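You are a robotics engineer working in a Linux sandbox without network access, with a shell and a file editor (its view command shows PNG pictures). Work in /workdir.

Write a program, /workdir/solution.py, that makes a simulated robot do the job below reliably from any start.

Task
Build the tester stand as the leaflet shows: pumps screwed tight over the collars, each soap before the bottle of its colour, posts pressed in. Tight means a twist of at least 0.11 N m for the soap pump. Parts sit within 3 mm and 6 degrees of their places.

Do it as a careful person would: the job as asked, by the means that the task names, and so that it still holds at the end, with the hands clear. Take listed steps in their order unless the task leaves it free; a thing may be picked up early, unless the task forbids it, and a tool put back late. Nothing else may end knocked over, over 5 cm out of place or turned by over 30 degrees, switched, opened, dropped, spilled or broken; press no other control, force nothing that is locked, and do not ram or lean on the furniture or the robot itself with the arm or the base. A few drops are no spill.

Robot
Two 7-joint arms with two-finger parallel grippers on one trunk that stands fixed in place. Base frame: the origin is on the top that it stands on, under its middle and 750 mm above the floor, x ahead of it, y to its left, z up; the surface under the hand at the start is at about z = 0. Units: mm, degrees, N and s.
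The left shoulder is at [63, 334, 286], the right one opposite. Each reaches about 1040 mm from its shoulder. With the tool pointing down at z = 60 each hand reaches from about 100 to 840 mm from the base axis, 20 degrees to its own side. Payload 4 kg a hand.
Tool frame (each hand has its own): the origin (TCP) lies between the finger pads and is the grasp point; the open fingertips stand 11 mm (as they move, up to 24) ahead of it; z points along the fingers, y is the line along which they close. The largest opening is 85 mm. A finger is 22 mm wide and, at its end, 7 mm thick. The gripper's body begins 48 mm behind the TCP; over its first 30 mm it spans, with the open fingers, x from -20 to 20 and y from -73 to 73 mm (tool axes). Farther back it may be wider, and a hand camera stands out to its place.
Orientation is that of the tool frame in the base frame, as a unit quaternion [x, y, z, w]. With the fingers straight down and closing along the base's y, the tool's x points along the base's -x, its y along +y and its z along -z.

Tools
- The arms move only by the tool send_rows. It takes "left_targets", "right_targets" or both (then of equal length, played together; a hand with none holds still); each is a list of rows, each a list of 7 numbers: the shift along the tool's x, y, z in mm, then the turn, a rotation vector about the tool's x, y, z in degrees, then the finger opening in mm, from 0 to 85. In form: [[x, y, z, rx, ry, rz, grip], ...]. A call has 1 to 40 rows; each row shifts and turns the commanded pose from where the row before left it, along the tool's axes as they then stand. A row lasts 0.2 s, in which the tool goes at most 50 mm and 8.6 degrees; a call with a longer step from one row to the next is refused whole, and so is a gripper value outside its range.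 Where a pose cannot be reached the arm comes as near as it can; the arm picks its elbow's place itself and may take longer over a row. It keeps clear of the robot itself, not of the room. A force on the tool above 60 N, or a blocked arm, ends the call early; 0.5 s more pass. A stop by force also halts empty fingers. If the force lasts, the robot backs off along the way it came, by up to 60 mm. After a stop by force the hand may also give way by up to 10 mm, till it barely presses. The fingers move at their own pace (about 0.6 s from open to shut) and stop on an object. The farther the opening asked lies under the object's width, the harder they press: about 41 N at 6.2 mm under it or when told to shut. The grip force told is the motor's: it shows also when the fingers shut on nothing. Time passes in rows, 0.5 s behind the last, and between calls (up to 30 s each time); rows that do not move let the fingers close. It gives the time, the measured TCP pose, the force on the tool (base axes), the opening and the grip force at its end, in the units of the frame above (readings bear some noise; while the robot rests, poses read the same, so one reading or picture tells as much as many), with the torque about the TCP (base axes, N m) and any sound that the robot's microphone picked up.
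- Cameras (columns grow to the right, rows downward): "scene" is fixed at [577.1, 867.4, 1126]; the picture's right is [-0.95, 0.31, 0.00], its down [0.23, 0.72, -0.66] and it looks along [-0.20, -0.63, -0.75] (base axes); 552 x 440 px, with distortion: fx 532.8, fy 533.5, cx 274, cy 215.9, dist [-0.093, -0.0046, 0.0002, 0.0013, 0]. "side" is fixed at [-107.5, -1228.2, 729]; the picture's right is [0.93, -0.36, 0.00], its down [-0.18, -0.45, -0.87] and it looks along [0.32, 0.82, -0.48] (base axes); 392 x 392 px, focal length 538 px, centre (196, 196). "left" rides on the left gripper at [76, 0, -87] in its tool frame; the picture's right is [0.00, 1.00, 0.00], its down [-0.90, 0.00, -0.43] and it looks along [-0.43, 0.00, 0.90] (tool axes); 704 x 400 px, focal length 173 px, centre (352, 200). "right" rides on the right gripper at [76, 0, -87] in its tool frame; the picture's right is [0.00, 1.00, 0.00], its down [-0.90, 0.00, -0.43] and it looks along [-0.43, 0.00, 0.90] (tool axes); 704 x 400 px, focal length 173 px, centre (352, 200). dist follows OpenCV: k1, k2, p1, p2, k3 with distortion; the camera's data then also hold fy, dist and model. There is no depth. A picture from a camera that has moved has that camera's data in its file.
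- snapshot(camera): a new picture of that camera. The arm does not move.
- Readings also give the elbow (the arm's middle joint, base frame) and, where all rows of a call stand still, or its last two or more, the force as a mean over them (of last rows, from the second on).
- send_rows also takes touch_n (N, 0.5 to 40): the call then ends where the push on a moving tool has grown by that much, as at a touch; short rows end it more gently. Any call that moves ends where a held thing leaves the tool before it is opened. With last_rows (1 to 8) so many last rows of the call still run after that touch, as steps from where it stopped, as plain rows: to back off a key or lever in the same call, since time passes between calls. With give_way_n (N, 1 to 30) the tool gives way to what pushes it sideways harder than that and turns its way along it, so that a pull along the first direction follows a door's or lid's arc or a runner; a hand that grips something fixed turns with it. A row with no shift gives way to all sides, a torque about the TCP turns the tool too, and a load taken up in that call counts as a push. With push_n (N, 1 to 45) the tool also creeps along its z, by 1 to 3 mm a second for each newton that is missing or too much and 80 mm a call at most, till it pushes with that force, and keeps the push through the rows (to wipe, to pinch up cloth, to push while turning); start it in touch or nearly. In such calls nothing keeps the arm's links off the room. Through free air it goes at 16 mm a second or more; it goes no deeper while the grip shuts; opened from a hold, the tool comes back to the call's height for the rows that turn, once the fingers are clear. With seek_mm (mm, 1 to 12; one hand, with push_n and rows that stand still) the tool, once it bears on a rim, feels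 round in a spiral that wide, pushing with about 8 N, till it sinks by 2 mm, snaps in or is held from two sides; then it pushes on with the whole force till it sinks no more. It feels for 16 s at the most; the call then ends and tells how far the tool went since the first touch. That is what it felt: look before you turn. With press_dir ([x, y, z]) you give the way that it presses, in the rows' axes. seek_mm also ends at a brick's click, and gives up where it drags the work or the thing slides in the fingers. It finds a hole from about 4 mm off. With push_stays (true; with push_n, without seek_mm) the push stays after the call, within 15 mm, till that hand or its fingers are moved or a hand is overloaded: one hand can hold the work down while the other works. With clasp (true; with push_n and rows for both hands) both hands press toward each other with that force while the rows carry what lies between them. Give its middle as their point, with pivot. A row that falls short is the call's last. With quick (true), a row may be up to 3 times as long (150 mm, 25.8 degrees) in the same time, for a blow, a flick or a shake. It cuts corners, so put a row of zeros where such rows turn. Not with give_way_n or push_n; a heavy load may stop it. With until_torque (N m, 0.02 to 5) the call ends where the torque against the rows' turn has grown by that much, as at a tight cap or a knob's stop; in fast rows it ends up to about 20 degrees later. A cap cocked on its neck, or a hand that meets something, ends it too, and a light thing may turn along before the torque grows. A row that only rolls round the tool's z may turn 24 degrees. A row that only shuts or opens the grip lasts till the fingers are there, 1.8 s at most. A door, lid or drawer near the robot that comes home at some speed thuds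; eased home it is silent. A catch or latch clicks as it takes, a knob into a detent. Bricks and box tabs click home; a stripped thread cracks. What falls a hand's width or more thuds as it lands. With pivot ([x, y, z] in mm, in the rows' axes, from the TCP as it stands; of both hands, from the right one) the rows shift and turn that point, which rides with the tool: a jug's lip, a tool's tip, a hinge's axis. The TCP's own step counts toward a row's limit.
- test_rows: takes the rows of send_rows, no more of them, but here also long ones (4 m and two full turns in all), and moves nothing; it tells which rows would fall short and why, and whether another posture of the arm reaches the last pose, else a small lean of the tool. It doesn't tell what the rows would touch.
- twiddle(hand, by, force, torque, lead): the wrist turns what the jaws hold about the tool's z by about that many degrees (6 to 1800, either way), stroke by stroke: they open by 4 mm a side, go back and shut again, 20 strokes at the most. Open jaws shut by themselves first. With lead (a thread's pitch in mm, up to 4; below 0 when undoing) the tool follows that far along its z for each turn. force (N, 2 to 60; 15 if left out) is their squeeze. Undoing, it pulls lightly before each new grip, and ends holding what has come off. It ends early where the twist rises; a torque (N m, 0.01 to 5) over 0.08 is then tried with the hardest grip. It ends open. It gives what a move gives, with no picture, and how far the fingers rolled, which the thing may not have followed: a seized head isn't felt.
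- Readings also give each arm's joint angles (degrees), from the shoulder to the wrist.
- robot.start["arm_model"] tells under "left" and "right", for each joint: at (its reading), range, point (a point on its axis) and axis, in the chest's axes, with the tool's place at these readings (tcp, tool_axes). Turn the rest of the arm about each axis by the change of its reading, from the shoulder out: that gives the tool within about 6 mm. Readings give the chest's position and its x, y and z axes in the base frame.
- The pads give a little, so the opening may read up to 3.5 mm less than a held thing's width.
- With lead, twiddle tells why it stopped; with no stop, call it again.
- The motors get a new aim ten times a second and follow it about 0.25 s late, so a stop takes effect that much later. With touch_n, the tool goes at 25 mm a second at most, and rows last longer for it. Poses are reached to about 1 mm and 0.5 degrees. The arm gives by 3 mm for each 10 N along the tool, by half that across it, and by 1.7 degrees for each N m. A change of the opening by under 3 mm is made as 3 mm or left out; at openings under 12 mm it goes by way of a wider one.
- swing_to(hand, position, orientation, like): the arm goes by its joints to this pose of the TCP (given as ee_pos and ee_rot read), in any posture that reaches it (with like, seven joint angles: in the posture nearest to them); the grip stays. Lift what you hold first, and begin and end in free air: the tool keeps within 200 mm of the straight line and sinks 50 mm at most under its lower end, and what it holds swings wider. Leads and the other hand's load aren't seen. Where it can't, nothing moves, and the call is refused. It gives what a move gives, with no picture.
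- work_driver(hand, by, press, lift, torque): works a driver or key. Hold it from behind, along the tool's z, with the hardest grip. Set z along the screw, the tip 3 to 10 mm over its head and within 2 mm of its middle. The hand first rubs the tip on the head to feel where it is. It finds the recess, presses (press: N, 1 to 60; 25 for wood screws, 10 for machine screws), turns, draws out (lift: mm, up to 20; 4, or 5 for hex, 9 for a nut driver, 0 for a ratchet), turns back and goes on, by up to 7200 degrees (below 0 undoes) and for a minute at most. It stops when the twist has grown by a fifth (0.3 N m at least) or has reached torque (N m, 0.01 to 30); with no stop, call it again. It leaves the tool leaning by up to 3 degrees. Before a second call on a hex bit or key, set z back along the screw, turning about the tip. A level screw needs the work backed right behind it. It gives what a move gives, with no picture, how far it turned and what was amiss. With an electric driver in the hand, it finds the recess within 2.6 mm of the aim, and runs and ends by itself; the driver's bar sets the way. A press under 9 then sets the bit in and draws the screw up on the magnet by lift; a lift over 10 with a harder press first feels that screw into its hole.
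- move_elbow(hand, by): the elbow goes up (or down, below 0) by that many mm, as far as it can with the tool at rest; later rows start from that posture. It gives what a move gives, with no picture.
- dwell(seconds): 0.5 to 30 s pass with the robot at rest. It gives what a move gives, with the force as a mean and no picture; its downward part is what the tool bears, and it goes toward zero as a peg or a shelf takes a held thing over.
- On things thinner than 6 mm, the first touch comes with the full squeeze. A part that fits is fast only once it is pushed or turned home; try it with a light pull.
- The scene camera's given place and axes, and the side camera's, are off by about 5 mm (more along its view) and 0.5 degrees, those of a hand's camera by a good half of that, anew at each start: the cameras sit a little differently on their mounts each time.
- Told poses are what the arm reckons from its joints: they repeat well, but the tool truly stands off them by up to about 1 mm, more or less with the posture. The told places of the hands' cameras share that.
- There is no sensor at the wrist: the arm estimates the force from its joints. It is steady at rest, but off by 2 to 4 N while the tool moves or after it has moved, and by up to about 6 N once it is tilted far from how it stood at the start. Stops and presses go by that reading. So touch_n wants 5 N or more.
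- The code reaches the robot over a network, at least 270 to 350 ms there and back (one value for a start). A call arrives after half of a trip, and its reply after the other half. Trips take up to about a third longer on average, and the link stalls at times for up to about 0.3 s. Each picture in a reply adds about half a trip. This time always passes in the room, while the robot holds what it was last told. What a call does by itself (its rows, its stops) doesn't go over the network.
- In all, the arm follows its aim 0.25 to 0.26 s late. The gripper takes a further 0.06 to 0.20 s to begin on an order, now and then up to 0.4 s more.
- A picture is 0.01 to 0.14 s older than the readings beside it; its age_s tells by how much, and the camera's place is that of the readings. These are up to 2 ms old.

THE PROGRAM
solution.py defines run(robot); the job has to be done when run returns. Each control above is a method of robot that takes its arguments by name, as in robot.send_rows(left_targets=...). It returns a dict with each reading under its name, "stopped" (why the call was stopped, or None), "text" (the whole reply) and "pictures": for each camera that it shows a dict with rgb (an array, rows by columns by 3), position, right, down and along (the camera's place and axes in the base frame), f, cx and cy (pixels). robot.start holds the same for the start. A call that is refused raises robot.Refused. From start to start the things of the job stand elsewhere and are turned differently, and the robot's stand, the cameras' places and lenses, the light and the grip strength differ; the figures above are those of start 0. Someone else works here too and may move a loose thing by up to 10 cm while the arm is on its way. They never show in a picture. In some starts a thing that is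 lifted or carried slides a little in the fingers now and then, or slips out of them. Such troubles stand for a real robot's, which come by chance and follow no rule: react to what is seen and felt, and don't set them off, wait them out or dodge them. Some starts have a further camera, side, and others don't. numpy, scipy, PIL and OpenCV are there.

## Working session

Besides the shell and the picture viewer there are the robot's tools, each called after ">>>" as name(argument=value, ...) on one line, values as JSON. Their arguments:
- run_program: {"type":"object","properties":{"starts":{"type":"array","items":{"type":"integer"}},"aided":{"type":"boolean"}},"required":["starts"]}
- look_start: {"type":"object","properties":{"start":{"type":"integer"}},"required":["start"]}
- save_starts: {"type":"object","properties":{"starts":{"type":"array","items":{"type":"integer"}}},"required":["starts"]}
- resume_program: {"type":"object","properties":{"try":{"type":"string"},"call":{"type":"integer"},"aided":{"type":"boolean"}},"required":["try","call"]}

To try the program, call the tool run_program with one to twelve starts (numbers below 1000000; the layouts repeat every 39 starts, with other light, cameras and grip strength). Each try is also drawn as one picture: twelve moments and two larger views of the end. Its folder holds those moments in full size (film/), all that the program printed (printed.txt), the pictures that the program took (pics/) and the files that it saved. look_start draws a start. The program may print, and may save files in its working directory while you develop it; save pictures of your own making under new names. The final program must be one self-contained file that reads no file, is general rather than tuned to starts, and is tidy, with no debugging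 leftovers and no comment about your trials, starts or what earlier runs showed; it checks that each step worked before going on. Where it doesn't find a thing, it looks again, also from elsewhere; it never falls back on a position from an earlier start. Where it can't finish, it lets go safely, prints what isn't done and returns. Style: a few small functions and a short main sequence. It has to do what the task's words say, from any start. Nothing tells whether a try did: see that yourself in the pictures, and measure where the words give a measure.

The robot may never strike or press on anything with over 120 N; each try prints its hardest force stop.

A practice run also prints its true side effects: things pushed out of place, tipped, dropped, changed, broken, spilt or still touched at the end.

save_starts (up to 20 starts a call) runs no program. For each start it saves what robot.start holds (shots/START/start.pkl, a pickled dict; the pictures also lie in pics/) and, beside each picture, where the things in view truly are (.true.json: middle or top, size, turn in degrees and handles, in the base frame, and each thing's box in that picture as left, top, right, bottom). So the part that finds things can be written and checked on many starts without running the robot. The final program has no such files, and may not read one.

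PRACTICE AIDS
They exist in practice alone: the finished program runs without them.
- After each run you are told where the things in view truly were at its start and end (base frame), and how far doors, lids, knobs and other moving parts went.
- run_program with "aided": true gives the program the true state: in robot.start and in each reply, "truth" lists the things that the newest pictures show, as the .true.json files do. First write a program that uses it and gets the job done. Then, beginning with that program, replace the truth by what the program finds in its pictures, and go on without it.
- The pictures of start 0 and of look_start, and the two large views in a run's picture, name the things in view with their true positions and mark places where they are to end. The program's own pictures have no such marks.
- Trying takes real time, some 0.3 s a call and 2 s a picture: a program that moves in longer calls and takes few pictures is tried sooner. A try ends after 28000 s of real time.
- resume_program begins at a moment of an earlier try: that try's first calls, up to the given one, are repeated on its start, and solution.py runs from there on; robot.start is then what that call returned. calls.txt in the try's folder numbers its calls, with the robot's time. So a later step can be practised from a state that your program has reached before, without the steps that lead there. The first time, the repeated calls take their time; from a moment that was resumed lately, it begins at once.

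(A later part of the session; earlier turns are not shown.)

```bash
cd /workdir; cat src/f_plan.py src/g_world.py
```

```text
# ---------------------------------------------------------------- keeping clear

class Relief:
    """On a grid over the table, the tops of the things that stand there and the undersides of those that overhang."""
    CELL, CORNER, SIZE = 1.5, np.array([-450, -1150]), np.array([950, 1500])

    def __init__(self, things):
        self.tall = [thing for thing in things if thing.centre[2] > 120 and thing.radius > 150]
        self.maps = {0: np.full((*self.SIZE, 2), [0, -FAR], "f4")}
        for thing in things:
            for solid in thing.solids:
                self.add(thing.T, solid)

    def cells(self, points):
        return np.clip(((points[..., :2] - self.CORNER) / self.CELL + 0.5).astype(int), 0, self.SIZE - 1)

    def add(self, T, solid):
        cells = self.cells(apply(T, solid.corners))
        window = tuple(slice(low, high + 1) for low, high in zip(cells.min(0), cells.max(0)))
        places = np.dstack(np.mgrid[window]) * self.CELL + self.CORNER - T[:2, 3]
        normals = solid.planes[:, :3] @ T[:3, :3].T + 1e-7
        z = T[2, 3] - (places @ normals[:, :2].T + solid.planes[:, 3]) / normals[:, 2]
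        top, bottom = z[..., normals[:, 2] > 0].min(-1), z[..., normals[:, 2] < 0].max(-1)
        layers = np.where(np.dstack([bottom < 220, bottom >= 220]), np.dstack([top, -bottom]), -FAR)
        self.maps[0][window] = np.maximum(self.maps[0][window], np.where((top > bottom)[..., None], layers, -FAR))

    def gaps(self, points, margins, headroom=0):
        """For each margin, how far each set of points stays above all that is within this margin beside them."""
        cells, z, gaps = self.cells(points) @ [self.SIZE[1], 1], points[..., 2], []
        for margin in margins:
            if margin not in self.maps:
                disc = cv2.getStructuringElement(cv2.MORPH_ELLIPSE, (2 * round(margin / self.CELL) + 1,) * 2)
                self.maps[margin] = cv2.dilate(self.maps[0], disc)
            layers = self.maps[margin].reshape(-1, 2).take(cells, axis=0)
            gaps.append(np.where(z + headroom > -layers[..., 1], -FAR, z - layers[..., 0]).min(-1, initial=FAR))
        return np.array(gaps)

    def elbow_room(self, arm, poses):
        """For a stack of tool poses, how far the arm's links stay from the tall things."""
        _, elbow, wrist = arm.posture(poses)
        links = np.vstack([np.linspace(elbow, wrist, 6), np.linspace(arm.shoulder, elbow, 4)[1:3]])
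        return np.min([thing.distance(links).min(0) for thing in self.tall if thing is not arm.column], axis=0) - 50


def strain(arm, relief, poses, skin):
    """How awkward each tool pose is; infinite where it is out of reach or the hand would meet something."""
    flat = poses.reshape(-1, 4, 4)
    ease = np.minimum(arm.ease(flat), arm.ease(shifted(flat, 70 * UP)))
    lean = 180 - lean_of(flat)
    cost = 2 * ramp(ease, 25, 0) ** 2 + (lean / 45) ** 2 + (arm.posture(flat)[0][:, 6] / 300) ** 2
    cost[(ease < 0) | (lean > 92)] = np.inf
    for T in arm.mishaps:
        cost += 1.5 * (norm((flat - T)[:, :2, 3], axis=1) < 40) * (norm((flat - T)[:, :3, :3], axis=(1, 2)) < 0.6)
    within = np.flatnonzero(cost < np.inf)
    for part in np.array_split(within, len(within) // 300 + 1) if len(within) else []:
        near = relief.gaps(apply(flat[part], skin), (1.5, 4.5, 9), 130) < 0.5
        room = relief.elbow_room(arm, flat[part])
        cost[part] += np.where(near[0] | (room < 0), np.inf, 1.5 * near[1] + 0.5 * near[2] + ramp(room, 40, 0))
    return cost.reshape(poses.shape[:-2])


def route(arm, relief, start, goal, skin, floor):
    """Poses from above the start to above the goal, as low as is safe; None where there is no way."""
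    a, b = arm.polar(start), arm.polar(goal)
    skin = skin[relief.gaps(apply(start, skin)[:, None], [1.5])[0] > -280]  # what is by a tall thing has to leave it
    for radius in (None, 420, 230):
        stops = [a] + [np.array([p[0], radius, p[2], 0, 0, p[5]]) for p in (a, b) if radius] + [b]
        path = np.vstack([arm.arc(p, q) for p, q in zip(stops, stops[1:])])
        steps = np.abs(np.subtract.outer(*[np.arange(len(path))] * 2))
        for gap in relief.gaps(apply(path, skin), (15, 4.5, 1.5)):
            need = np.maximum(path[:, 2, 3] + np.maximum(25 - gap, 0), floor)
            raised = path.copy()
            raised[:, 2, 3] = (need - 5 * np.maximum(steps - 4, 0)).max(1)
            cramped = (arm.ease(raised) < -4) | (relief.elbow_room(arm, raised) < -5)
            cramped[1:] |= np.abs(np.diff(arm.posture(raised)[0], axis=0)).max(1) > 20
            cramped |= relief.gaps(apply(raised, skin), [1.5])[0] < 0
            if not cramped[min(np.argmin(cramped), 8):].any():  # a cramped start may be left
                return [raised[0], *raised[:-1:4], raised[-1]]
    return None


# ---------------------------------------------------------------- choosing grasps

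# The height of the pinch, how far the tips reach past it, the width there, its price, the turn round the thing's
# axis, and the turn round the tool's own.
Grip = namedtuple("Grip", "height depth width price yaw spin", defaults=(0, 0, 0))
GRIPS = {
    "bottle": [Grip(56, 8, 40), Grip(84, 8, 21.6, 2.5)],
    "collar": [Grip(5, 3.5, 38), Grip(7, 3.5, 38, 0.7), Grip(8.5, 3.5, 38, 2)],
    "pump": [Grip(11, 6.5, 28.7), Grip(11, 3.5, 28.7, 1.5), Grip(-13, 5, 11.2, 2), Grip(-35, 4, 4.6, 3),
             Grip(-64, 4, 4.6, 3.5), Grip(8, -7.5, 17, 3, spin=90), Grip(8, -7.5, 17, 3, spin=-90)],
    "dish": [Grip(10, 5, 55), Grip(14, 4.5, 55, 0.1), Grip(16.5, 4.5, 55, 1)],
    "soap": [Grip(10, 5.5, 39), Grip(18.5, 4.5, 39, 0.1), Grip(20.5, 4.5, 39, 1.5)],
    "holder": [Grip(45, 9, 40)],
    "post": [Grip(125, 10, 16), Grip(120, 2, 16, 3), Grip(120, -1.5, 22, 3, yaw=90)],
    "sign": [Grip(52, 10, 3)],
}
PERIODS = {"bottle": 90, "post": 180, "sign": 180}  # after how many degrees a thing looks the same; the rest is round
TILTS = np.unique(np.outer([-1, 1], [0, 5, 10, 20, 30, 37, 45, 55, 70, 90, 105, 120]))
ROLLS = (0, -12, 12, -24, 24, -36, 36, -48, 48, -60, 60)
Plan = namedtuple("Plan", "cost arm pick put goal width")
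NO_PLAN = Plan(np.inf, *[None] * 5)


def grasps(kind, grip):
    """The tool's poses on a thing, one for each tilt; flat things are held with the pads' lower corner."""
    slides = np.clip(TILTS / 5, -5, 5) * (kind in ("collar", "dish", "soap"))
    return np.array([tool(grip.height * UP, grip.yaw, tilt)
                     @ pose([-slide, 0, grip.depth - fingertip(grip.width)], grip.spin)
                     for tilt, slide in zip(TILTS, slides)])


def turned(kind, T, rolls=(0,)):
    """The poses that are as good as T; of a lying thing, those with its y axis level or, if it is round, so rolled."""
    period = PERIODS.get(kind, 15)
    if lean_of(T) < 25:
        turns = np.arange(0, 360, period)
    elif kind in PERIODS:
        turns = period * round(heading(T[2]) / period) + np.array([0, 180])
    else:
        turns = heading(T[2]) + np.add.outer([0, 180], rolls).ravel()
    return T @ twist(turns[:, None] * [0, 0, 0, 0, 0, 1])


def openings(kind, width):
    """How far the fingers open to take a thing and to let it go."""
    return width + 10, 54 if kind == "pump" and width > 20 else width + 7


def holds(arm, relief, thing, poses, letting_go, wanted=True):
    """For each of the thing's poses and each grasp that is wanted: the cost of the tool's best turn, and its pose."""
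    grips, actual = GRIPS[thing.kind], poses[0] is thing.T
    turns = np.array([turned(thing.kind, T, ROLLS if actual else (0,)) for T in poses])
    costs = np.full((len(poses), len(grips), len(TILTS)), np.inf)
    tools = np.zeros(costs.shape + (4, 4))
    own = Relief([thing]) if actual else None
    wanted = np.broadcast_to(wanted, (1, costs[0].size)).reshape(costs[0].shape)
    for i, grip in enumerate(grips):
        tilts = wanted[i] & (TILTS == 90 if grip.spin else True)
        if not tilts.any():
            continue
        skin = hand_skin(openings(thing.kind, grip.width)[letting_go], grip.width)
        options = turns[:, None] @ grasps(thing.kind, grip)[tilts, None]
        cost = strain(arm, relief, options, skin) + grip.price / 2
        if actual:
            within = cost < np.inf
            cost[within] += np.where(own.gaps(apply(options[within], skin), [0])[0] < 0, np.inf, 0)
            cost += 0.1 * norm(options[..., :3, :3] - arm.T[:3, :3], axis=(-2, -1)) + 2 * np.abs(options[..., 2, 1])
        if letting_go and thing.kind == "pump" and lean_of(poses[0]) < 25:  # the camera is to see tube and bottle
            cost += (1.5 * (TILTS < 0) + (TILTS > 60))[tilts, None]
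        costs[:, i, tilts] = cost.min(-1)
        tools[:, i, tilts] = np.take_along_axis(options, cost.argmin(-1)[..., None, None, None], 2)[:, :, 0]
    return costs.reshape(len(poses), -1), tools.reshape(len(poses), -1, 4, 4)


def best_plan(world, thing, goals, onward=0.0, ignored=()):
    """The easiest way to carry the thing to one of the goals; onward is what each of them costs later."""
    best = NO_PLAN
    for arm in sorted(world.arms, key=lambda arm: arm is not world.active):
        relief = world.relief(arm, [thing, *ignored])
        pick_cost, picks = holds(arm, relief, thing, [thing.T], False)
        wanted = pick_cost < min(best.cost, pick_cost.min() + 2 if len(goals) > 1 else np.inf)
        put_cost, puts = holds(arm, relief, thing, goals, True, wanted)
        cost = pick_cost + put_cost + np.reshape(onward, (-1, 1)) + 0.4 * (arm is not world.active)
        for grasp in np.argsort(cost.min(0))[:8]:
            pick, width = picks[0, grasp], GRIPS[thing.kind][grasp // len(TILTS)].width
            skin = hand_skin(width + 10, width)
            if cost[:, grasp].min() < best.cost and route(arm, relief, arm.T, pick, skin, 0):
                for goal in np.argsort(cost[:, grasp])[:3]:
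                    if cost[goal, grasp] < best.cost and route(arm, relief, pick, puts[goal, grasp], skin, 0):
                        best = Plan(cost[goal, grasp], arm, pick, puts[goal, grasp], goals[goal], width)
    return best


def free_poses(world, thing):
    """Poses in which the thing can be left on free spots of the table."""
    if thing.kind == "sign":
        return likely_poses(world, thing, {})
    spots = apply(world.table, np.mgrid[-700:-200:35.0, 90:1120:35.0, 0:1.0].reshape(3, -1).T)
    spots = spots[spots[:, 0] > 80]  # both arms get to what is ahead of the mast
    room = np.min([other.distance(spots + z * UP) for other in world.known([thing]) for z in (8, 60)], axis=0)
    room -= thing.radius if thing.kind == "pump" else 28
    liking = np.minimum(room, 70) - norm(spots - world.base.centre, axis=1) / 20
    chosen = []
    for i in np.argsort(-liking):
        if room[i] > 15 and len(chosen) < 10 and all(norm(spots[i] - spot) > 100 for spot in chosen):
            chosen.append(spots[i])
    if thing.kind == "pump":
        return [pose(spot + 14.4 * UP, yaw, 90) @ pose(15 * UP) for spot in chosen for yaw in range(0, 360, 45)]
    return [pose(spot, yaw) for spot in chosen for yaw in range(0, PERIODS.get(thing.kind, 1), 30)]


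def relay_plan(world, thing, goal, ignored=()):
    """The easiest way to set the thing down where it can be taken better."""
    poses, onward = free_poses(world, thing), []
    if not poses or thing.kind == "sign":
        return NO_PLAN
    for arm in world.arms:
        relief = world.relief(arm, [thing])
        put_cost = holds(arm, relief, thing, [goal], True)[0]
        wanted = put_cost < put_cost.min() + 1.2
        onward.append((holds(arm, relief, thing, poses, False, wanted)[0] + put_cost).min(1))
    return best_plan(world, thing, poses, np.minimum(np.min(onward, axis=0), 15) + 2, ignored)


# ---------------------------------------------------------------- knowing the table

SCENTS = ("yellow", "pink", "teal")
LEAST_MERIT = {"base": 0.3, "leaflet": 0.2, "rack": 0.2, "post": 0.07, "foot": 0.1, "sign": 0.08, "carton": 0.15,
               "bottle": 0.12, "dish": 0.3, "holder": 0.3, "soap": 0.3, "collar": 0.25, "pump": 0.22, "flag": 0.1}
STOCK = ([("base", None), ("leaflet", None), ("leaflet", None), ("rack", None), ("post", None), ("post", None),
          ("foot", None), ("sign", None)] + [("carton", colour) for colour in ("purple", "green", "orange")] * 2
         + [("bottle", colour) for colour in SCENTS] + [("dish", None)] * 3 + [("holder", None)]
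         + [("soap", colour) for colour in SCENTS] + [("collar", None)] * 3 + [("pump", None)] * 3 + [("flag", None)])


class World:
    def __init__(self, robot):
        self.arms, self.active = [Arm(robot, hand) for hand in HANDS], None
        self.table = find_table([View(p, table_colour(p["rgb"])) for p in robot.start["pictures"].values()])
        self.wall = Thing("wall", self.table)
        self.things = [Thing(kind, None, colour) for kind, colour in STOCK]
        self.things += [self.wall, Thing("mast", np.eye(4))] + [arm.column for arm in self.arms]
        self.base = self.things[0]

    def known(self, but=()):
        return [thing for thing in self.things if thing.T is not None and thing not in but]

    def loose(self):
        return [thing for thing in self.things if thing.kind in GRIPS and not thing.placed]

    def relief(self, arm, but=()):
        """What is in the way of this arm while the other one rests."""
        resting = [Thing("arm", pose(other.column.T[:3, 3], other.polar(other.rest)[0]))
                   for other in self.arms if other is not arm and other.rest is not None]
        return Relief(self.known(but) + resting)

    def covers(self, views, *but):
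        return {view: view.cover(self.known(but)) for view in views}

    def on_table(self, point):
        x, y, _ = apply(inv(self.table), point)
        return -795 < x < -8 and y > 12

    def area(self, centre=None, half=0):
        """A grid over the part of the table that belongs to the job, or over a square of it."""
        low, high = np.array([-770, 25]), np.array([-15, 1230])
        if centre is not None:
            middle = np.clip(apply(inv(self.table), centre)[:2], low, high)
            low, high = np.maximum(low, middle - half), np.minimum(high, middle + half)
        return apply(self.table, np.mgrid[low[0]:high[0]:4.0, low[1]:high[1]:4.0, 0:1.0][..., 0].transpose(1, 2, 0))


def likely_poses(world, thing, covers):
    """Where a thing is to be expected by its kind."""
    holders = {other.kind: other.T for other in world.known()}
    if thing.kind == "post" and "rack" in holders:
        return [holders["rack"] @ pose([x, 0, 4]) for x in (-104, -58, 58, 104)]
    if thing.kind == "sign" and "foot" in holders:
        return [holders["foot"] @ pose([0, 0, 5])]
    if thing.kind == "leaflet":
        rests = [world.table @ pose([-100, y, 0]) for y in range(300, 1600, 200)]
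        return [climb(thing, nearest(covers, T[:3, 3]), T, [30, 120, 0, 0, 0, 4])[0] for T in rests]
    return []


def find(world, thing, views, area):
    """Finds the thing in the views, where it was or else in the area; tells whether it did."""
    covers, least = world.covers(views, thing), LEAST_MERIT[thing.kind]
    rough = likely_poses(world, thing, covers) if thing.T is None else [thing.T]
    fits = [(0, np.eye(4))] + [judge(thing, T, covers) for T in rough]
    if thing.T is not None:
        thing.last = thing.centre
    for count in (8, 14) if thing.kind != "leaflet" else ():
        if max(merit for merit, _ in fits) > min(1.8 * least, 0.45):
            break
        if thing.last is not None:  # it may lie on the base
            area = area * [1, 1, 0] - Relief([world.base]).gaps(area[:, :, None] * [1, 1, 0], [0])[0][..., None] * UP
        rough = guesses(thing, covers, area, count)
        rough += [T @ pose(yaw=180) for T in rough if thing is world.base]
        fits += [judge(thing, T, covers) for T in rough if world.on_table(apply(T, thing.middle))]

    def trust(fit):
        moved = thing.T is not None and norm(apply(fit[1], thing.middle) - thing.centre) > 40
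        return fit[0] > least, fit[0] * (0.6 if moved else 1)

    merit, T = max(fits, key=trust)
    note("find", thing, merit, T, "moved", norm(T[:3, 3] - thing.T[:3, 3]) if thing.T is not None else None, len(fits))
    thing.T = T if merit > least else None
    return merit > least


def calibrate(world, views):
    """Finds how each hand's camera truly sits, from the finger pads and, once it is known, the base."""
    base = world.base.T
    sights = [(Thing("pads", view.tool), view, view.rim - FAR * (view.rim == 0)) for view in views]
    if base is not None:
        sights += [(world.base, view, cover) for view, cover in world.covers(views, world.base).items()
                   if norm(view.T[:3, 3] - base[:3, 3]) < 620]

    def place(x):
        for arm, offset in zip(world.arms, x[:12].reshape(2, 6)):
            arm.lens = twist(offset)
        for view in views:
            view.T = view.told @ view.arm.lens
        if base is not None:
            world.base.T = base @ pose([x[12], x[13], 0], x[14])

    align(sights, place, [4, 4, 6, *[0.01 if base is None else 0.35] * 3] * 2 + [5, 5, 2], (14, 10, 6, 4, 3, 2, 2))
    for view in views:
        view.mask_hand(85)


def travel(world, arm, goal, floor=150):
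    """Takes the hand up and over to above the goal; the other arm is first sent to rest."""
    if world.active not in (None, arm):
        travel(world, world.active, world.active.rest)
    world.active = arm
    arm.raise_elbow()
    floor = min([floor] + [T[2, 3] + arm.headroom(T, floor - T[2, 3]) for T in (arm.T, goal) if T[2, 3] < floor])
    relief = world.relief(arm, [arm.held])
    for opening in [round(arm.width)] if arm.held else [round(arm.opening), 48, 14]:
        load = [apply(arm.hold, arm.held.skin)] if arm.held else []
        path = route(arm, relief, arm.T, goal, np.vstack([hand_skin(opening, opening), *load]), floor)
        if path:
            break
    else:
        arm.mishaps.append(goal)
        raise Trouble(f"there is no way for the {arm.hand} arm")
    arm.opening = min(arm.opening, opening)
    stopped = arm.follow(line(arm.T, path[0], 20 if arm.held else 45) + path)
    if stopped or arm.off(path[-1]) > 12:
        raise Trouble(f"the {arm.hand} arm did not get to its goal: {stopped}")


def vantage(world, point, height):
    """The arm and the tool pose that bring a camera most easily to this height above the point."""
    spots = point * [1, 1, 0] + np.vstack([[height * UP]] + [circle(radius, height, n=8) for radius in (70, 150, 260)])
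    best = []
    for arm in world.arms:
        poses = np.array([[tool(spot, heading(spot - arm.shoulder) + spin) @ pose(-CAMERA) for spin in (0, -70, 70)]
                          for spot in spots])
        cost = strain(arm, world.relief(arm), poses, hand_skin(85, 85) * [1.2, 1.2, 1])
        cost += norm((spots - point)[:, :2], axis=1)[:, None] / 100 + abs(norm((point - arm.shoulder)[:2]) - 480) / 500
        best.append((cost.min() + 0.3 * (arm is not world.active), arm, poses.reshape(-1, 4, 4)[cost.argmin()]))
    return min(best, key=lambda option: option[0])[1:]


def look_around(world, points, height):
    """Pictures from above those of the points that a hand gets to."""
    stops, views = [vantage(world, point, height) for point in points], []
    stops.sort(key=lambda stop: (stop[0] is not world.active, stop[0].side * stop[0].polar(stop[1])[0] * -1))
    for arm, T in stops:
        try:
            arm.opening = arm.opening if arm.held else 85.0
            travel(world, arm, T, height - 87)
            views.append(arm.look())
        except Trouble as trouble:
            note(trouble)
    return views


def wake(world):
    """Brings each arm into its elbow-up posture and chooses where it rests."""
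    for arm in world.arms:
        bearing, distance = arm.polar(arm.T)[:2]
        home = arm.from_polar([bearing, min(distance, 380), 340, 0, 0, 0])
        above = shifted(arm.T, UP * max(340 - arm.T[2, 3], 0))
        arm.follow(line(arm.T, above) + line(above, shifted(above, home[:3, 3] - above[:3, 3])))
        arm.swing(home)
        aside = heading(world.table[:, 0]) + arm.side * np.r_[75, 90, 105, 60:-120:-15]
        rests = arm.from_polar([[bearing, 400, 340, 0, 0, 0] for bearing in aside])
        relief, skin = world.relief(arm), hand_skin(85, 85) * [1.3, 1.3, 1]
        arm.rest = next((T for T in rests if route(arm, relief, arm.T, T, skin, 340)), home)
        travel(world, arm, arm.rest)


def survey(world, distances=(180, 480), first=130, height=425):
    """Looks the table over in rows at these distances from the wall and searches for all that isn't known."""
    points = [apply(world.table, np.array([-x, y, 0.0])) for y in range(first, 1200, 240) for x in distances]
    views = look_around(world, points, height)
    if world.base.T is None:
        calibrate(world, views)
        world.table = world.wall.T = find_table(views)
        if find(world, world.base, views, world.area()):
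            calibrate(world, views)
    for thing in world.things + world.loose():
        if thing.T is None:
            find(world, thing, views, world.area())


def review(world, point):
    """Looks from several sides at the surroundings of a point and finds the loose things there anew."""
    views = look_around(world, point + np.vstack([circle(120, 0, n=4), [0, 0, 0]]), 320)
    near = [thing for thing in world.loose() if thing.T is None or norm((thing.centre - point)[:2]) < 160]
    for thing in sorted(near, key=lambda thing: thing.T is None) + near:
        find(world, thing, views, world.area(point, 260))


def search(world, things):
    """Searches till the things are known: first where they were last, then all over the table."""
    for thing in things:
        if thing.T is None and thing.last is not None:
            review(world, thing.last)
    for rows in [((180, 480), 130, 425), ((80, 330, 580), 60, 370), ((220, 420, 640), 180, 330)]:
        if any(thing.T is None for thing in things):
            survey(world, *rows)


def carry_along(world, before):
    """Moves all that is placed on the base as the base has moved."""
    for thing in world.things:
        if thing.placed:
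            thing.T = world.base.T @ inv(before) @ thing.T


def track(world, views, carriers):
    """Follows the base, and the parts that carry the next one; tells whether they are about where they were."""
    base, group = world.base, [world.base, *carriers]
    before = [thing.T for thing in group]
    sights = [(thing, view, cover) for thing in group for view, cover in world.covers(views, thing).items()]

    def place(x):
        for thing, T in zip(group, before):
            thing.T = before[0] @ pose([x[0], x[1], 0], x[2]) @ inv(before[0]) @ T

    match = align(sights, place, [4, 4, 1], (8, 5, 3, 2, 2))
    found = base.T if match > 0.5 else before[0]
    note("track", match, (inv(before[0]) @ base.T)[:2, 3], spin_of(inv(before[0]) @ base.T))
    place(np.zeros(3))
    base.T = found
    carry_along(world, before[0])
    for host in carriers[:1]:
        T = host.T
        m = refine(host, world.covers(views, host), [0.3, 0.3, 0, 0, 0, 0], (3, 2, 2))
        note("host", m, (host.T - T)[:2, 3])
    return match > 0.5


def find_base(world):
    """Finds the base anew after it has been moved."""
    base, before = world.base, world.base.T
    views = look_around(world, base.centre + circle(110, 0, n=3), 400)
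    covers = {view: view.cover([thing for thing in world.known([base]) if not thing.placed]) for view in views}
    rough = [before] + [T @ pose(yaw=turn) for T in guesses(base, covers, world.area(base.centre, 260)) for turn in (0, 180)]
    merit, T = max((judge(base, T, covers) for T in rough), key=lambda fit: fit[0])
    note("find base", merit, T, before)
    if merit > 0.15:
        base.T = T
        carry_along(world, before)
```

```bash
cd /workdir; cat dev/lg.sh; ls runs | tail -15; dev/lg.sh 028_start1 395 432 170
```

```text
#!/bin/bash
# lg.sh run from to : log lines between call numbers
awk -v a=$2 -v b=$3 '{n=$1; sub("#","",n); if (n+0>=a && n+0<=b) print}' runs/$1/log.txt | sed -e 's/the force on the tool changed by as much as was asked[^|]*/TOUCH/' -e "s/'press_dir': \[[^]]*\]//" -e 's/ lean 0\.[0-9]\]/]/g' -e "s/{'touch_n': \([0-9]*\)}/T\1/" -e 's/send_ *//' -e 's/ c[0-9]* / /' -e 's/  */ /g' | cut -c1-${4:-170}
027_start29
027_start30
027_start4
028_start0
028_start1
028_start10
028_start12
028_start15
028_start22
028_start23
028_start28
028_start29
028_start3
028_start4
028_start5
 395 l look
 396 t1373 l [169.6 -112.9 95.8 yaw 178.3 lean 41.2] w85.1 F[ 2.4 -1.5 -1.4] q3 -23 q7 131 
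 397 l look
 398 t1376 l [171.7 -42.0 95.1 yaw 178.0 lean 40.9] w85.1 F[ 1.3 -2.1 -1.9] q3 -24 q7 137 
 399 l look
#399 t1376 find pump 0.65 [155.3 -40.5 15.3 yaw -2.7 lean 90.2] moved 19.32 2
#399 t1376 plan pump [155.3 -40.6 14.8 yaw -2.7 lean 90.3] ERR [ 0.8 -3.8 2.9] tilt 90 3.26 left [176.1 -41.6 28.6 yaw 177.3 lean 35.3] [356.1 -42.0 119.3 yaw -165.2 lean
 400 t1381 l [180.0 28.5 78.8 yaw 177.4 lean 35.4] w85.1 F[ 1.2 -1.5 -0.8] q3 -23 q7 141 
 401 l look
 402 t1384 l [171.5 -111.6 78.7 yaw 177.1 lean 35.3] w85.1 F[ 1.6 -1. -1.2] q3 -21 q7 130 
 403 l look
 404 t1387 l [176.4 -41.2 78.7 yaw 177.1 lean 35.3] w85.1 F[ 2.1 -1.5 -1.1] q3 -22 q7 136 
 405 l look
#405 t1387 find pump 0.63 [155.3 -40.8 15.3 yaw -2.9 lean 90.0] moved 0.57 2
#405 t1387 plan pump [155.3 -40.7 15.2 yaw -2.9 lean 90.1] ERR [ 0.8 -3.9 3.2] tilt 90 3.23 left [176.0 -41.7 29.1 yaw 177.1 lean 35.1] [356.1 -42.0 119.3 yaw -165.2 lean
 406 t1390 l [176.4 -41.6 78.5 yaw 177.2 lean 35.3] w38.7 F[ 2.1 -1.4 -1.3] q3 -22 q7 136 
 407 t1393 l T8 [176.4 -41.8 30.0 yaw 177.4 lean 35.1] w38.7 F[ 0.9 -1.8 -0.5] q3 -21 q7 138 
 408 t1394 l [176.4 -41.7 29.9 yaw 177.4 lean 35.2] w28.8 F[ 1.1 -1.9 -0.5] q3 -21 q7 138 
 409 t1398 l T9 [176.0 -41.5 75.6 yaw 177.4 lean 35.2] w28.8 F[ 1.6 -1.1 -0.9] q3 -22 q7 135 
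 410 t1404 l [354.1 -43.5 226.8 yaw -165.1 lean 55.0] w28.8 F[-0.2 -1. 0.8] q3 2 q7 46 
 411 l look
#411 t1404 hold pump 0.20 ERR [-1.2 -4.6 1.2] tilt 0 [0.3 0. 0.1] -0.14
#411 t1404 track 0.90 [-0.1 -1.6] ERR [-0.8 -0.1 -0. ] tilt 0 0.26
#411 t1404 host 0.76 [ 0.1 -0.2] 
 412 t1407 l T8 [354.9 -41.2 204.9 yaw -165.1 lean 54.9] w28.8 F[0.5 0. 1.5] q3 2 q7 42 
 413 l look
#413 t1407 hold pump 0.25 ERR [-1. -4.4 0.9] tilt 0 [-0.1 -0. 0.6] 0.03
#413 t1407 track 0.91 [-0.2 0.3] ERR [-0.5 0.1 -0. ] tilt 0 -0.12
#413 t1407 host 0.55 [ 0. -0.1] 
 414 t1415 l T6 [354.3 -42.4 119.5 yaw -165.2 lean 55.0] w28.8 F[ 0.2 -0.7 2.3] q3 3 q7 30 stopped in row 31 (left hand): TOUCH
#414 t1415 short -0.15 -0.15 [-0.1 -0.3]
 415 t1416 l [354.3 -42.4 119.4 yaw -165.2 lean 55.0] w54.1 F[ 0.6 -1. 1.5] q3 3 q7 30 
 416 t1418 l [354.7 -42.3 179.8 yaw -165.2 lean 55.0] w54.1 F[ 0.9 -0.2 0.7] q3 1 q7 38 
 417 t1425 l [320.6 15.4 182.9 yaw -50.6] w84.8 F[ 0.8 -0.7 0.6] q3 6 q7 3 
 418 l look
#418 t1425 track 0.92 [1. 0.7] ERR [ 0.3 -0.9 0. ] tilt 0 -0.02
#418 t1425 host 0.44 [-0.1 0.1] 
#418 t1425 pump 0.99 0.99 0.00 [0.4 -0.6 87.6 yaw 169.4] nozzle 171.00 169.38
 419 t1430 l [369.4 -39.0 185.3 yaw -100.7] w44.8 F[ 0.8 -0.2 -0.6] q3 -6 q7 47 
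 420 t1433 l T8 [369.1 -39.3 126.1 yaw -100.6] w44.8 F[ 0. -0.9 -0.1] q3 -7 q7 47 
 421 t1435 l [369.1 -39.4 126.5 yaw -100.6] w28.8 F[ 0.2 -0.9 -0.3] q3 -7 q7 47 
 422 t1436 l [369.8 -39.4 134.5 yaw -100.6] w28.8 F[ 0.9 -2.3 -2. ] q3 -6 q7 47 
 423 t1440 l [377.9 -36.1 138.3 yaw 8.4 lean 1.0] w0.0 F[10.3 0.7 3.7] q3 23 q7 -44 
 424 t1442 l T6 [375.9 -36.1 138.9 yaw 8.4] w0.0 F[ 0. -1.4 -0.7] q3 22 q7 -44 stopped in row 2 (left hand): TOUCH
 425 t1443 l {'push_n': 8, 'seek_mm': 3} [375.6 -37.3 136.3 yaw 8.3] w0.0 F[ 0.9 -0.9 0.1] q3 22 q7 -44 stopped in row 3 (left hand): the held thing left the tool; the co
#425 t1443 seat 108.62 12.40 9.80 [6.3 1.9]
 426 t1444 l [375.3 -37.8 137.6 yaw 8.2 lean 1.1] w44.5 F[-0.3 -0.2 -0.2] q3 22 q7 -44 
 427 t1446 l [375.7 -37.4 187.6 yaw 8.2 lean 1.1] w44.5 F[ 1.4 -2.6 -0.1] q3 23 q7 -46 
 428 t1450 l [315.7 18.6 183.8 yaw -50.4] w85.1 F[ 0.5 -2. 0.6] q3 8 q7 3 
 429 l look
#429 t1450 track 0.85 [ 2.8 -5.9] ERR [ 0.4 -0.7 0. ] tilt 0 -1.61
#429 t1450 host 0.04 [-0. -0.] 
#429 t1450 pump 0.14 0.99 0.00 [0.0 -0.8 92.3 yaw -81.2 lean 1.8] nozzle -81.00 -81.22
#429 t1450 TROUBLE pump at [38, 19] the pump is not on its bottle 
 430 t1452 l [315.5 18.7 183.5 yaw -50.4] w85.1 F[ 0.3 -1.3 0.9] q3 8 q7 3 
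 431 t1454 l [316.5 18.6 243.4 yaw -50.6] w85.1 F[ 0.9 -1.7 -1.4] q3 8 q7 2 
 432 t1458 l [298.8 126.2 236.3 yaw -40.1] w85.1 F[ 0.4 -1.6 -0.9] q3 11 q7 2 
```

```bash
cd /workdir; dev/lg.sh 028_start5 335 374 170; echo; dev/lg.sh 028_start12 385 421 170; cat dev/w.py; cat dev/lib.py
```

```text
 335 t1130 l T9 [561.3 160.2 75.4 yaw 122.0 lean 15.4] w4.4 F[ 0.8 1.5 -1.6] q3 20 q7 -100 
 336 t1139 l [293.4 -85.5 159.9 yaw -88.9 lean 3.7] w4.4 F[-0.4 0.5 -3.9] q3 -22 q7 19 
 337 t1143 l [84.7 -112.8 76.0 yaw 135.0 lean 4.1] w4.4 F[ 1.7 -0.5 -1.7] q3 -49 q7 97 
 338 l look
#338 t1143 hold pump 0.69 ERR [1.6 0.3 3.5] tilt 91 [-0.2 0. -1. ] -0.01
 339 t1147 l T6 [83.9 -112.1 43.3 yaw 135.1 lean 4.0] w4.4 F[-0.2 0.7 -1.9] q3 -46 q7 94 stopped in row 12 (left hand): TOUCH
 340 t1148 l [84.8 -112.3 44.2 yaw 135.1 lean 4.0] w10.8 F[-0.1 0.5 -2.3] q3 -46 q7 95 
 341 t1150 l [84.3 -112.1 103.9 yaw 135.1 lean 4.0] w10.8 F[-0.7 2. -2. ] q3 -51 q7 99 
#341 t1150 STEP pump at [38, 19] [110.6 -135.6 14.4 yaw -45.0 lean 90.0] [3.7] inf None
 342 t1154 l move_ {'by': 50.0515951631927} [84.5 -112.4 104.1 yaw 135.1 lean 4.1] w10.8 F[ 1.5 1.1 -2. ] q3 -16 q7 122 
 343 t1160 l [125.6 -150.2 158.3 yaw 134.8 lean 35.0] w84.8 F[ 0.1 2.2 -4.7] q3 -21 q7 145 
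 344 l look
#344 t1160 find pump 0.47 [105.0 -132.2 15.0 yaw -46.3 lean 84.8] moved 6.56 2
#344 t1160 plan pump [105.2 -132.4 15.0 yaw -46.2 lean 82.4] ERR [-1.4 1.7 4. ] tilt 78 3.28 left [120.0 -147.8 30.0 yaw 133.8 lean 37.4] [351.0 -138.2 121.5 yaw -178.7 l
 345 t1163 l [170.5 -99.2 113.2 yaw 134.0 lean 37.7] w84.8 F[-0.1 -0.7 -2.9] q3 -19 q7 153 
 346 l look
 347 t1167 l [119.3 -147.5 114.8 yaw 133.8 lean 37.2] w84.8 F[-0.4 1.5 -4. ] q3 -20 q7 147 
 348 l look
#348 t1167 find pump 0.58 [105.3 -132.5 16.7 yaw -46.4 lean 80.5] moved 1.70 2
#348 t1167 plan pump [105.3 -132.6 16.5 yaw -46.3 lean 80.3] ERR [-1.3 1.5 4.9] tilt 78 3.19 left [119.6 -147.5 32.3 yaw 133.7 lean 35.3] [351.0 -138.2 121.5 yaw -178.7 l
 349 t1170 l [119.5 -147.4 114.6 yaw 133.8 lean 37.2] w39.2 F[-0.3 1.5 -3.9] q3 -20 q7 147 
 350 t1174 l T8 [118.9 -147.3 31.1 yaw 133.4 lean 35.5] w39.2 F[ 0.1 -0.1 -4.3] q3 -19 q7 149 
 351 t1176 l [119.0 -147.3 31.3 yaw 133.5 lean 35.5] w28.8 F[ 0.1 -0.1 -4.8] q3 -19 q7 149 
 352 t1179 l T9 [119.6 -147.5 77.7 yaw 133.4 lean 35.5] w28.8 F[ 1.1 0.2 -3.9] q3 -20 q7 148 
 353 t1185 l [351.3 -136.9 226.8 yaw -178.8 lean 44.9] w28.8 F[ 0.5 -1.2 -0.9] q3 14 q7 70 
 354 l look
#354 t1185 hold pump 0.05 ERR [-4.6 0.4 -1.2] tilt 2 [-0.1 0. -0.2] 0.02
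#354 t1185 track 0.61 [-1.8 -2.2] ERR [-2. 1.3 0. ] tilt 0 0.27
#354 t1185 host 0.69 [ 0.1 -0.2] 
 355 t1188 l T8 [349.8 -136.8 206.1 yaw -178.8 lean 44.9] w28.8 F[ 0.4 -1.2 -1.4] q3 14 q7 68 
 356 l look
#356 t1188 hold pump 0.07 ERR [-5.5 -0.5 -1.1] tilt 2 [-0.5 0. -0.4] 0.15
#356 t1188 track 0.76 [0.3 0.1] ERR [-1.9 1. 0. ] tilt 0 -0.08
#356 t1188 host 0.84 [ 0.1 -0.1] 
 357 t1195 l T6 [350.3 -137.6 129.8 yaw -178.4 lean 44.8] w28.8 F[ 0.9 -3.2 0.7] q3 16 q7 58 stopped in row 29 (left hand): TOUCH
#357 t1195 short 8.98 8.98 [ 0.3 -0.6]
 358 t1196 l [350.3 -137.5 129.7 yaw -178.3 lean 44.8] w54.0 F[ 0.8 -2.9 0.3] q3 16 q7 58 
 359 t1198 l [349.5 -137.9 189.8 yaw -178.4 lean 44.7] w54.0 F[-0.1 -1.3 -0.2] q3 14 q7 65 
 360 t1205 l [320.4 -77.4 182.9 yaw -57.2] w85.2 F[ 0.8 1.6 -2.4] q3 20 q7 10 
 361 l look
#361 t1205 track 0.45 [1.1 2. ] ERR [0.2 0. 0. ] tilt 0 -0.05
#361 t1205 host 0.11 [ 0. -0.] 
 362 t1209 l [243.4 59.5 314.0 yaw -55.7] w85.2 F[ 0.5 0.8 -2.8] q3 21 q7 2 
 363 l look
 364 t1213 l [255.5 -123.5 313.1 yaw -66.7] w85.2 F[ 0.1 1.5 -1.1] q3 17 q7 6 
 365 l look
 366 t1222 l [163.5 714.7 340.0 yaw 75.2] w85.2 F[ 2. 1. -1.9] q3 68 q7 20 
 367 t1228 r [384.8 -137.6 313.1 yaw 30.3] w85.2 F[1.2 2. 0.2] q3 -6 q7 -1 
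 368 r look
#368 t1228 find base 0.18 [341.5 -99.5 0.0 yaw -88.0] [341.1 -99.0 0.0 yaw -88.5]
#368 t1228 TROUBLE pump at [38, 19] the base is not where it was 
 369 t1230 r [385.5 -137.4 313.7 yaw 30.3] w85.2 F[ 3.2 1.8 -0.5] q3 -6 q7 -1 
 370 t1231 r [385.5 -137.4 313.7 yaw 30.3] w85.2 F[ 3.3 1.9 -0.5] q3 -6 q7 -1 
 371 t1234 r [377.5 -217.5 197.5 yaw 102.3] w85.2 F[2.3 2.9 0. ] q3 -11 q7 79 
 372 r look
#372 t1234 track 0.52 [0.7 1.5] ERR [ 0.1 -0.1 0. ] tilt 0 -0.79
#372 t1234 host 0.26 [0. 0.] 
#372 t1234 pump 0.20 0.99 0.50 [1.8 -0.3 91.6 yaw 127.9 lean 2.6] nozzle 39.00 37.92
#372 t1234 TROUBLE pump at [38, 19] the pump is not on its bottle 
 373 t1236 r [377.6 -217.3 197.9 yaw 102.1] w85.2 F[2.5 3.1 0.3] q3 -11 q7 79 
 374 t1238 r [376.8 -216.8 258.2 yaw 102.1] w85.2 F[2.1 2.7 0.5] q3 -12 q7 80 

 385 r look
#385 t1285 find pump 0.59 [423.8 -25.0 15.2 yaw 133.3 lean 89.8] moved 1.69 2
#385 t1285 plan pump [423.7 -25.0 15.2 yaw 133.3 lean 89.8] ERR [2.4 2.8 3.1] tilt 90 2.81 right [408.0 -8.2 27.3 yaw -46.7 lean 44.8] [257.3 2.4 121.5 yaw -12.5 lean 45.
 386 t1288 r [407.6 -8.5 75.7 yaw -46.3 lean 42.5] w38.5 F[-0.1 -2.5 -2.1] q3 27 q7 -125 
 387 t1291 r T8 [408.4 -7.9 27.3 yaw -46.6 lean 45.0] w38.5 F[ 2. -1.9 -2. ] q3 27 q7 -128 
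 388 t1292 r [408.6 -8.1 27.5 yaw -46.7 lean 45.0] w28.9 F[ 2.1 -1.5 -1.5] q3 27 q7 -128 
 389 t1296 r T9 [408.0 -7.5 72.4 yaw -46.7 lean 45.0] w28.9 F[ 1.4 -2.3 -3.1] q3 28 q7 -126 
 390 t1302 r [257.4 1.2 228.3 yaw -11.8 lean 45.1] w28.9 F[-0.6 -0.1 -0.5] q3 1 q7 -36 
 391 r look
#391 t1302 hold pump 0.28 ERR [ 2.4 3.5 -1.2] tilt 1 [ 0.8 -0.1 -1.4] -0.19
#391 t1302 track 0.79 [1.2 1.2] ERR [-0.2 -0.8 -0. ] tilt 0 -0.06
#391 t1302 host 0.46 [0. 0.] 
 392 t1305 r T8 [257.1 4.1 206.5 yaw -12.8 lean 44.6] w28.9 F[-3.5 1. 0.2] q3 1 q7 -35 
 393 r look
#393 t1305 hold pump 0.34 ERR [2.7 4.1 0.2] tilt 1 [ 0.6 -0.1 -0. ] -0.16
#393 t1305 track 0.79 [-0.4 -0.4] ERR [ 0.1 -1.3 0. ] tilt 0 0.12
#393 t1305 host 0.40 [-0. -0.] 
 394 t1313 r T6 [256.9 2.9 120.7 yaw -12.3 lean 44.6] w28.9 F[-2.1 1.2 1.6] q3 0 q7 -29 stopped in row 31 (right hand): TOUCH
#394 t1313 short -0.50 -0.50 [-0. -0.4]
 395 t1314 r [256.9 2.9 120.6 yaw -12.3 lean 44.6] w54.1 F[-2.1 1. 1.2] q3 0 q7 -29 
 396 t1316 r [257.1 2.6 180.3 yaw -12.3 lean 44.6] w54.1 F[-2.1 2.2 -1.1] q3 0 q7 -33 
 397 t1321 r [209.1 -56.0 183.5 yaw 61.5] w85.3 F[-1.3 0.2 -0.3] q3 -11 q7 -3 
 398 r look
#398 t1321 track 0.94 [1.4 0.4] ERR [0.1 0.2 0. ] tilt 0 0.12
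#398 t1321 host 0.58 [-0.1 -0.1] 
#398 t1321 pump 0.98 0.99 0.01 [0.1 -0.6 86.8 yaw 151.4] nozzle 153.00 151.37
 399 t1325 r [245.2 7.2 185.5 yaw 49.0] w44.5 F[-0.7 -1.4 1. ] q3 -9 q7 -16 
 400 t1329 r T8 [244.0 7.2 126.1 yaw 49.0] w44.5 F[0.5 1.8 1.4] q3 -8 q7 -17 
 401 t1330 r [244.0 7.2 126.5 yaw 49.0] w28.9 F[0.4 1.9 1.1] q3 -8 q7 -17 
 402 t1332 r [244.8 7.0 134.5 yaw 49.0] w28.9 F[-0.5 1.4 -2.1] q3 -8 q7 -17 
 403 t1336 r [239.8 9.0 136.4 yaw 176.1] w0.0 F[-9.4 2.3 1.9] q3 -42 q7 89 
 404 t1337 r T6 [240.9 9.4 136.8 yaw 176.4] w0.0 F[-1.3 -0.6 0.3] q3 -42 q7 89 stopped in row 2 (right hand): TOUCH
 405 t1339 r {'push_n': 8, 'seek_mm': 3} [240.4 9.9 133.4 yaw 176.3] w0.0 F[-0.5 -0.1 -0.7] q3 -42 q7 89 stopped in row 3 (right hand): the held thing left the tool; the 
#405 t1339 seat 126.63 10.30 6.90 [-4.3 2.6]
 406 t1340 r [240.3 10.3 133.6 yaw 176.3] w44.5 F[-1.5 0.7 -0.4] q3 -42 q7 89 
 407 t1342 r [240.4 9.9 184.0 yaw 176.3] w44.7 F[ 0. -1.3 -0.8] q3 -46 q7 93 
 408 t1347 r [212.2 -59.2 182.2 yaw 60.7] w84.8 F[ 0.6 1.8 -0.7] q3 -22 q7 -6 
 409 r look
#409 t1347 track 0.38 [ 2.9 -9. ] ERR [-0.6 0.1 -0. ] tilt 0 -1.46
#409 t1347 host 0.02 [0. 0.] 
 410 t1352 r [310.7 -85.9 313.5 yaw 44.3] w84.8 F[-0.3 0.1 -0.9] q3 -15 q7 -2 
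 411 r look
 412 t1355 r [173.7 -9.9 312.5 yaw 70.5] w84.8 F[ 0.8 -0.2 0.3] q3 -28 q7 -4 
 413 r look
 414 t1362 r [157.0 -716.6 341.3 yaw -75.8] w84.8 F[-0.4 -1.2 -0.9] q3 44 q7 10 
 415 t1370 l [176.0 -55.6 313.3 yaw -73.2] w85.3 F[0.6 0.7 0.5] q3 -11 q7 -3 
 416 l look
#416 t1370 find base 0.53 [264.9 -32.7 0.0 yaw 75.9] [255.1 -33.8 0.0 yaw 77.7]
#416 t1370 TROUBLE pump at [38, 19] the base is not where it was 
 417 t1372 l [176.5 -55.7 313.5 yaw -73.1] w85.3 F[0.5 0.8 0.4] q3 -11 q7 -3 
 418 t1372 l [176.5 -55.7 313.5 yaw -73.1] w85.3 F[0.5 0.8 0.4] q3 -11 q7 -3 
 419 t1376 l [220.9 73.1 239.4 yaw -58.2] w85.3 F[ 0.3 -0.8 1.7] q3 -5 q7 0 
 420 l look
#420 t1376 track 0.87 [-2.1 -1.2] ERR [ 0.6 -2. 0. ] tilt 0 -0.17
#420 t1376 host 0.06 [-0. -0.] 
#420 t1376 pump 0.17 0.99 0.01 [0.3 -0.5 91.6 yaw -107.1 lean 1.3] nozzle -108.00 -107.14
#420 t1376 TROUBLE pump at [38, 19] the pump is not on its bottle 
 421 t1377 l [220.8 72.6 239.5 yaw -58.3] w85.3 F[ 0.3 -1. 1.6] q3 -5 q7 0 
# w.py "run:n,run:n,..." kinds S crop cols [centre kind]
exec(open('/workdir/dev/lib.py').read())
a=sys.argv; kinds=a[2].split(','); S=float(a[3]); crop=int(a[4]); cols=int(a[5]); ims=[]
for item in a[1].split(','):
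    if ':' in item: run,n=item.split(':'); run=run.replace('s','_start')
    else: n=item
    w,v=at(run,int(n)); arm=v.arm
    ts=[t for t in w.things if t.T is not None and (t.kind in kinds or 'held' in kinds and t is arm.held)]
    c=apply(v.tool,np.array([0,0,float(a[6]) if len(a)>6 else 60.]))
    v.name=f"{run.split('start')[1]}:{v.name}"
    ims.append(wire(v,bodies(ts),S=S,crop=crop,centre=c))
tile(ims,cols,'/workdir/view/a.png')
import sys,pickle,time,os; sys.path.insert(0,'/workdir/dev')
from common import *
for f in sorted(glob.glob('/workdir/src/*.py')): exec(compile(open(f).read(),f,'exec'))
np.set_printoptions(precision=1,suppress=True,linewidth=170)
exec(open('/workdir/dev/dbg.py').read().split('def brief')[1].split('CLOCK')[0].join(['def brief','']))
def note(*a): print('  .',*map(brief,a))
class Stub:
    def __init__(s,start): s.start=pickle.load(open(f'/workdir/shots/{start%39}/start.pkl','rb'))
def trace(run):
    out=[]
    with open(f'/workdir/runs/{run}/trace.pkl','rb') as f:
        while True:
            try: out.append(dict(pickle.load(f),k=len(out)))
            except EOFError: return out
def world_of(run,st=None,robot=None):
    st=st or pickle.load(open(f'/workdir/runs/{run}/world.pkl','rb'))
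    w=World(robot or Stub(int(run.split('start')[1]))); w.table=st['table']
    kinds={x[0] for x in st['things']}; ths=[t for t in w.things if t.kind in kinds]
    for t,(k,T,c,p) in zip(ths,st['things']): t.T,t.placed=T,p
    for a,d in zip(w.arms,st['arms']):
        a.lens,a.rest,a.white=d['lens'],d['rest'],d['white']
        if robot is None: a.T,a.opening,a.hold=d['T'],d['opening'],d['hold']; a.held=ths[d['held']] if d['held'] is not None else None
    if robot is None: w.active=next((a for a in w.arms if a.hand==st['active']),None)
    return w
def view_of(run,st,w):
    i=HANDS.index(st['hand']); c=load(run,sorted((os.path.basename(f)[:-4] for f in glob.glob(f'/workdir/runs/{run}/pics/*.png') if '/000_' not in f),key=lambda n:int(n.split('_')[0]))[st['k']])[0]; a=w.arms[i]
    v=View(c,table_colour(c['rgb'],a.white)); v.arm,v.tool,v.T,v.name=a,st['arms'][i]['T'],v.told@a.lens,str(st['n']); v.mask_hand(round(st['arms'][i]['width']))
    return v
def at(run,n):
    st=next(s for s in trace(run) if s['n']>=n); w=world_of(run,st); return w,view_of(run,st,w)
def wire(v,bodies,S=3,crop=420,centre=None,gamma=.7):
    im=cv2.resize(v.rgb,None,fx=S,fy=S,interpolation=cv2.INTER_CUBIC); im=(255*(im/255.)**gamma).astype('u1')
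    for P in bodies:
        uv,d=v.project(P)
        if d.min()<10: continue
        cv2.polylines(im,[cv2.convexHull(np.int32((uv+.5)*S*8-4))],True,(255,0,255),1,shift=3)
    c=v.project(np.array(centre,float))[0]*S; h=crop//2; x,y=int(np.clip(c[0],h,im.shape[1]-h)),int(np.clip(c[1],h,im.shape[0]-h)); im=im[y-h:y+h,x-h:x+h].copy()
    cv2.putText(im,getattr(v,'name',''),(2,12),0,.45,(255,0,0),1); return im
def bodies(ts): return [apply(u.T,s.corners) for u in ts if u.T is not None for s in u.solids]
```

```bash
cd /workdir; python3 dev/w.py 028s1:418,429,028s12:398,409,028s5:356,361 none 3 480 3 100; grep -n "^ *42[2-5] \|^42[2-5]" runs/028_start1/calls.txt | cut -c1-600; ls runs/028_start1 | head -20
```

```text
422:422 1436.3 s send_rows
423:423 1440.2 s send_rows
424:424 1441.6 s send_rows
425:425 1443.0 s send_rows
calls.txt
film
film.png
log.txt
pics
printed.txt
solution.py
trace.pkl
world.pkl
```

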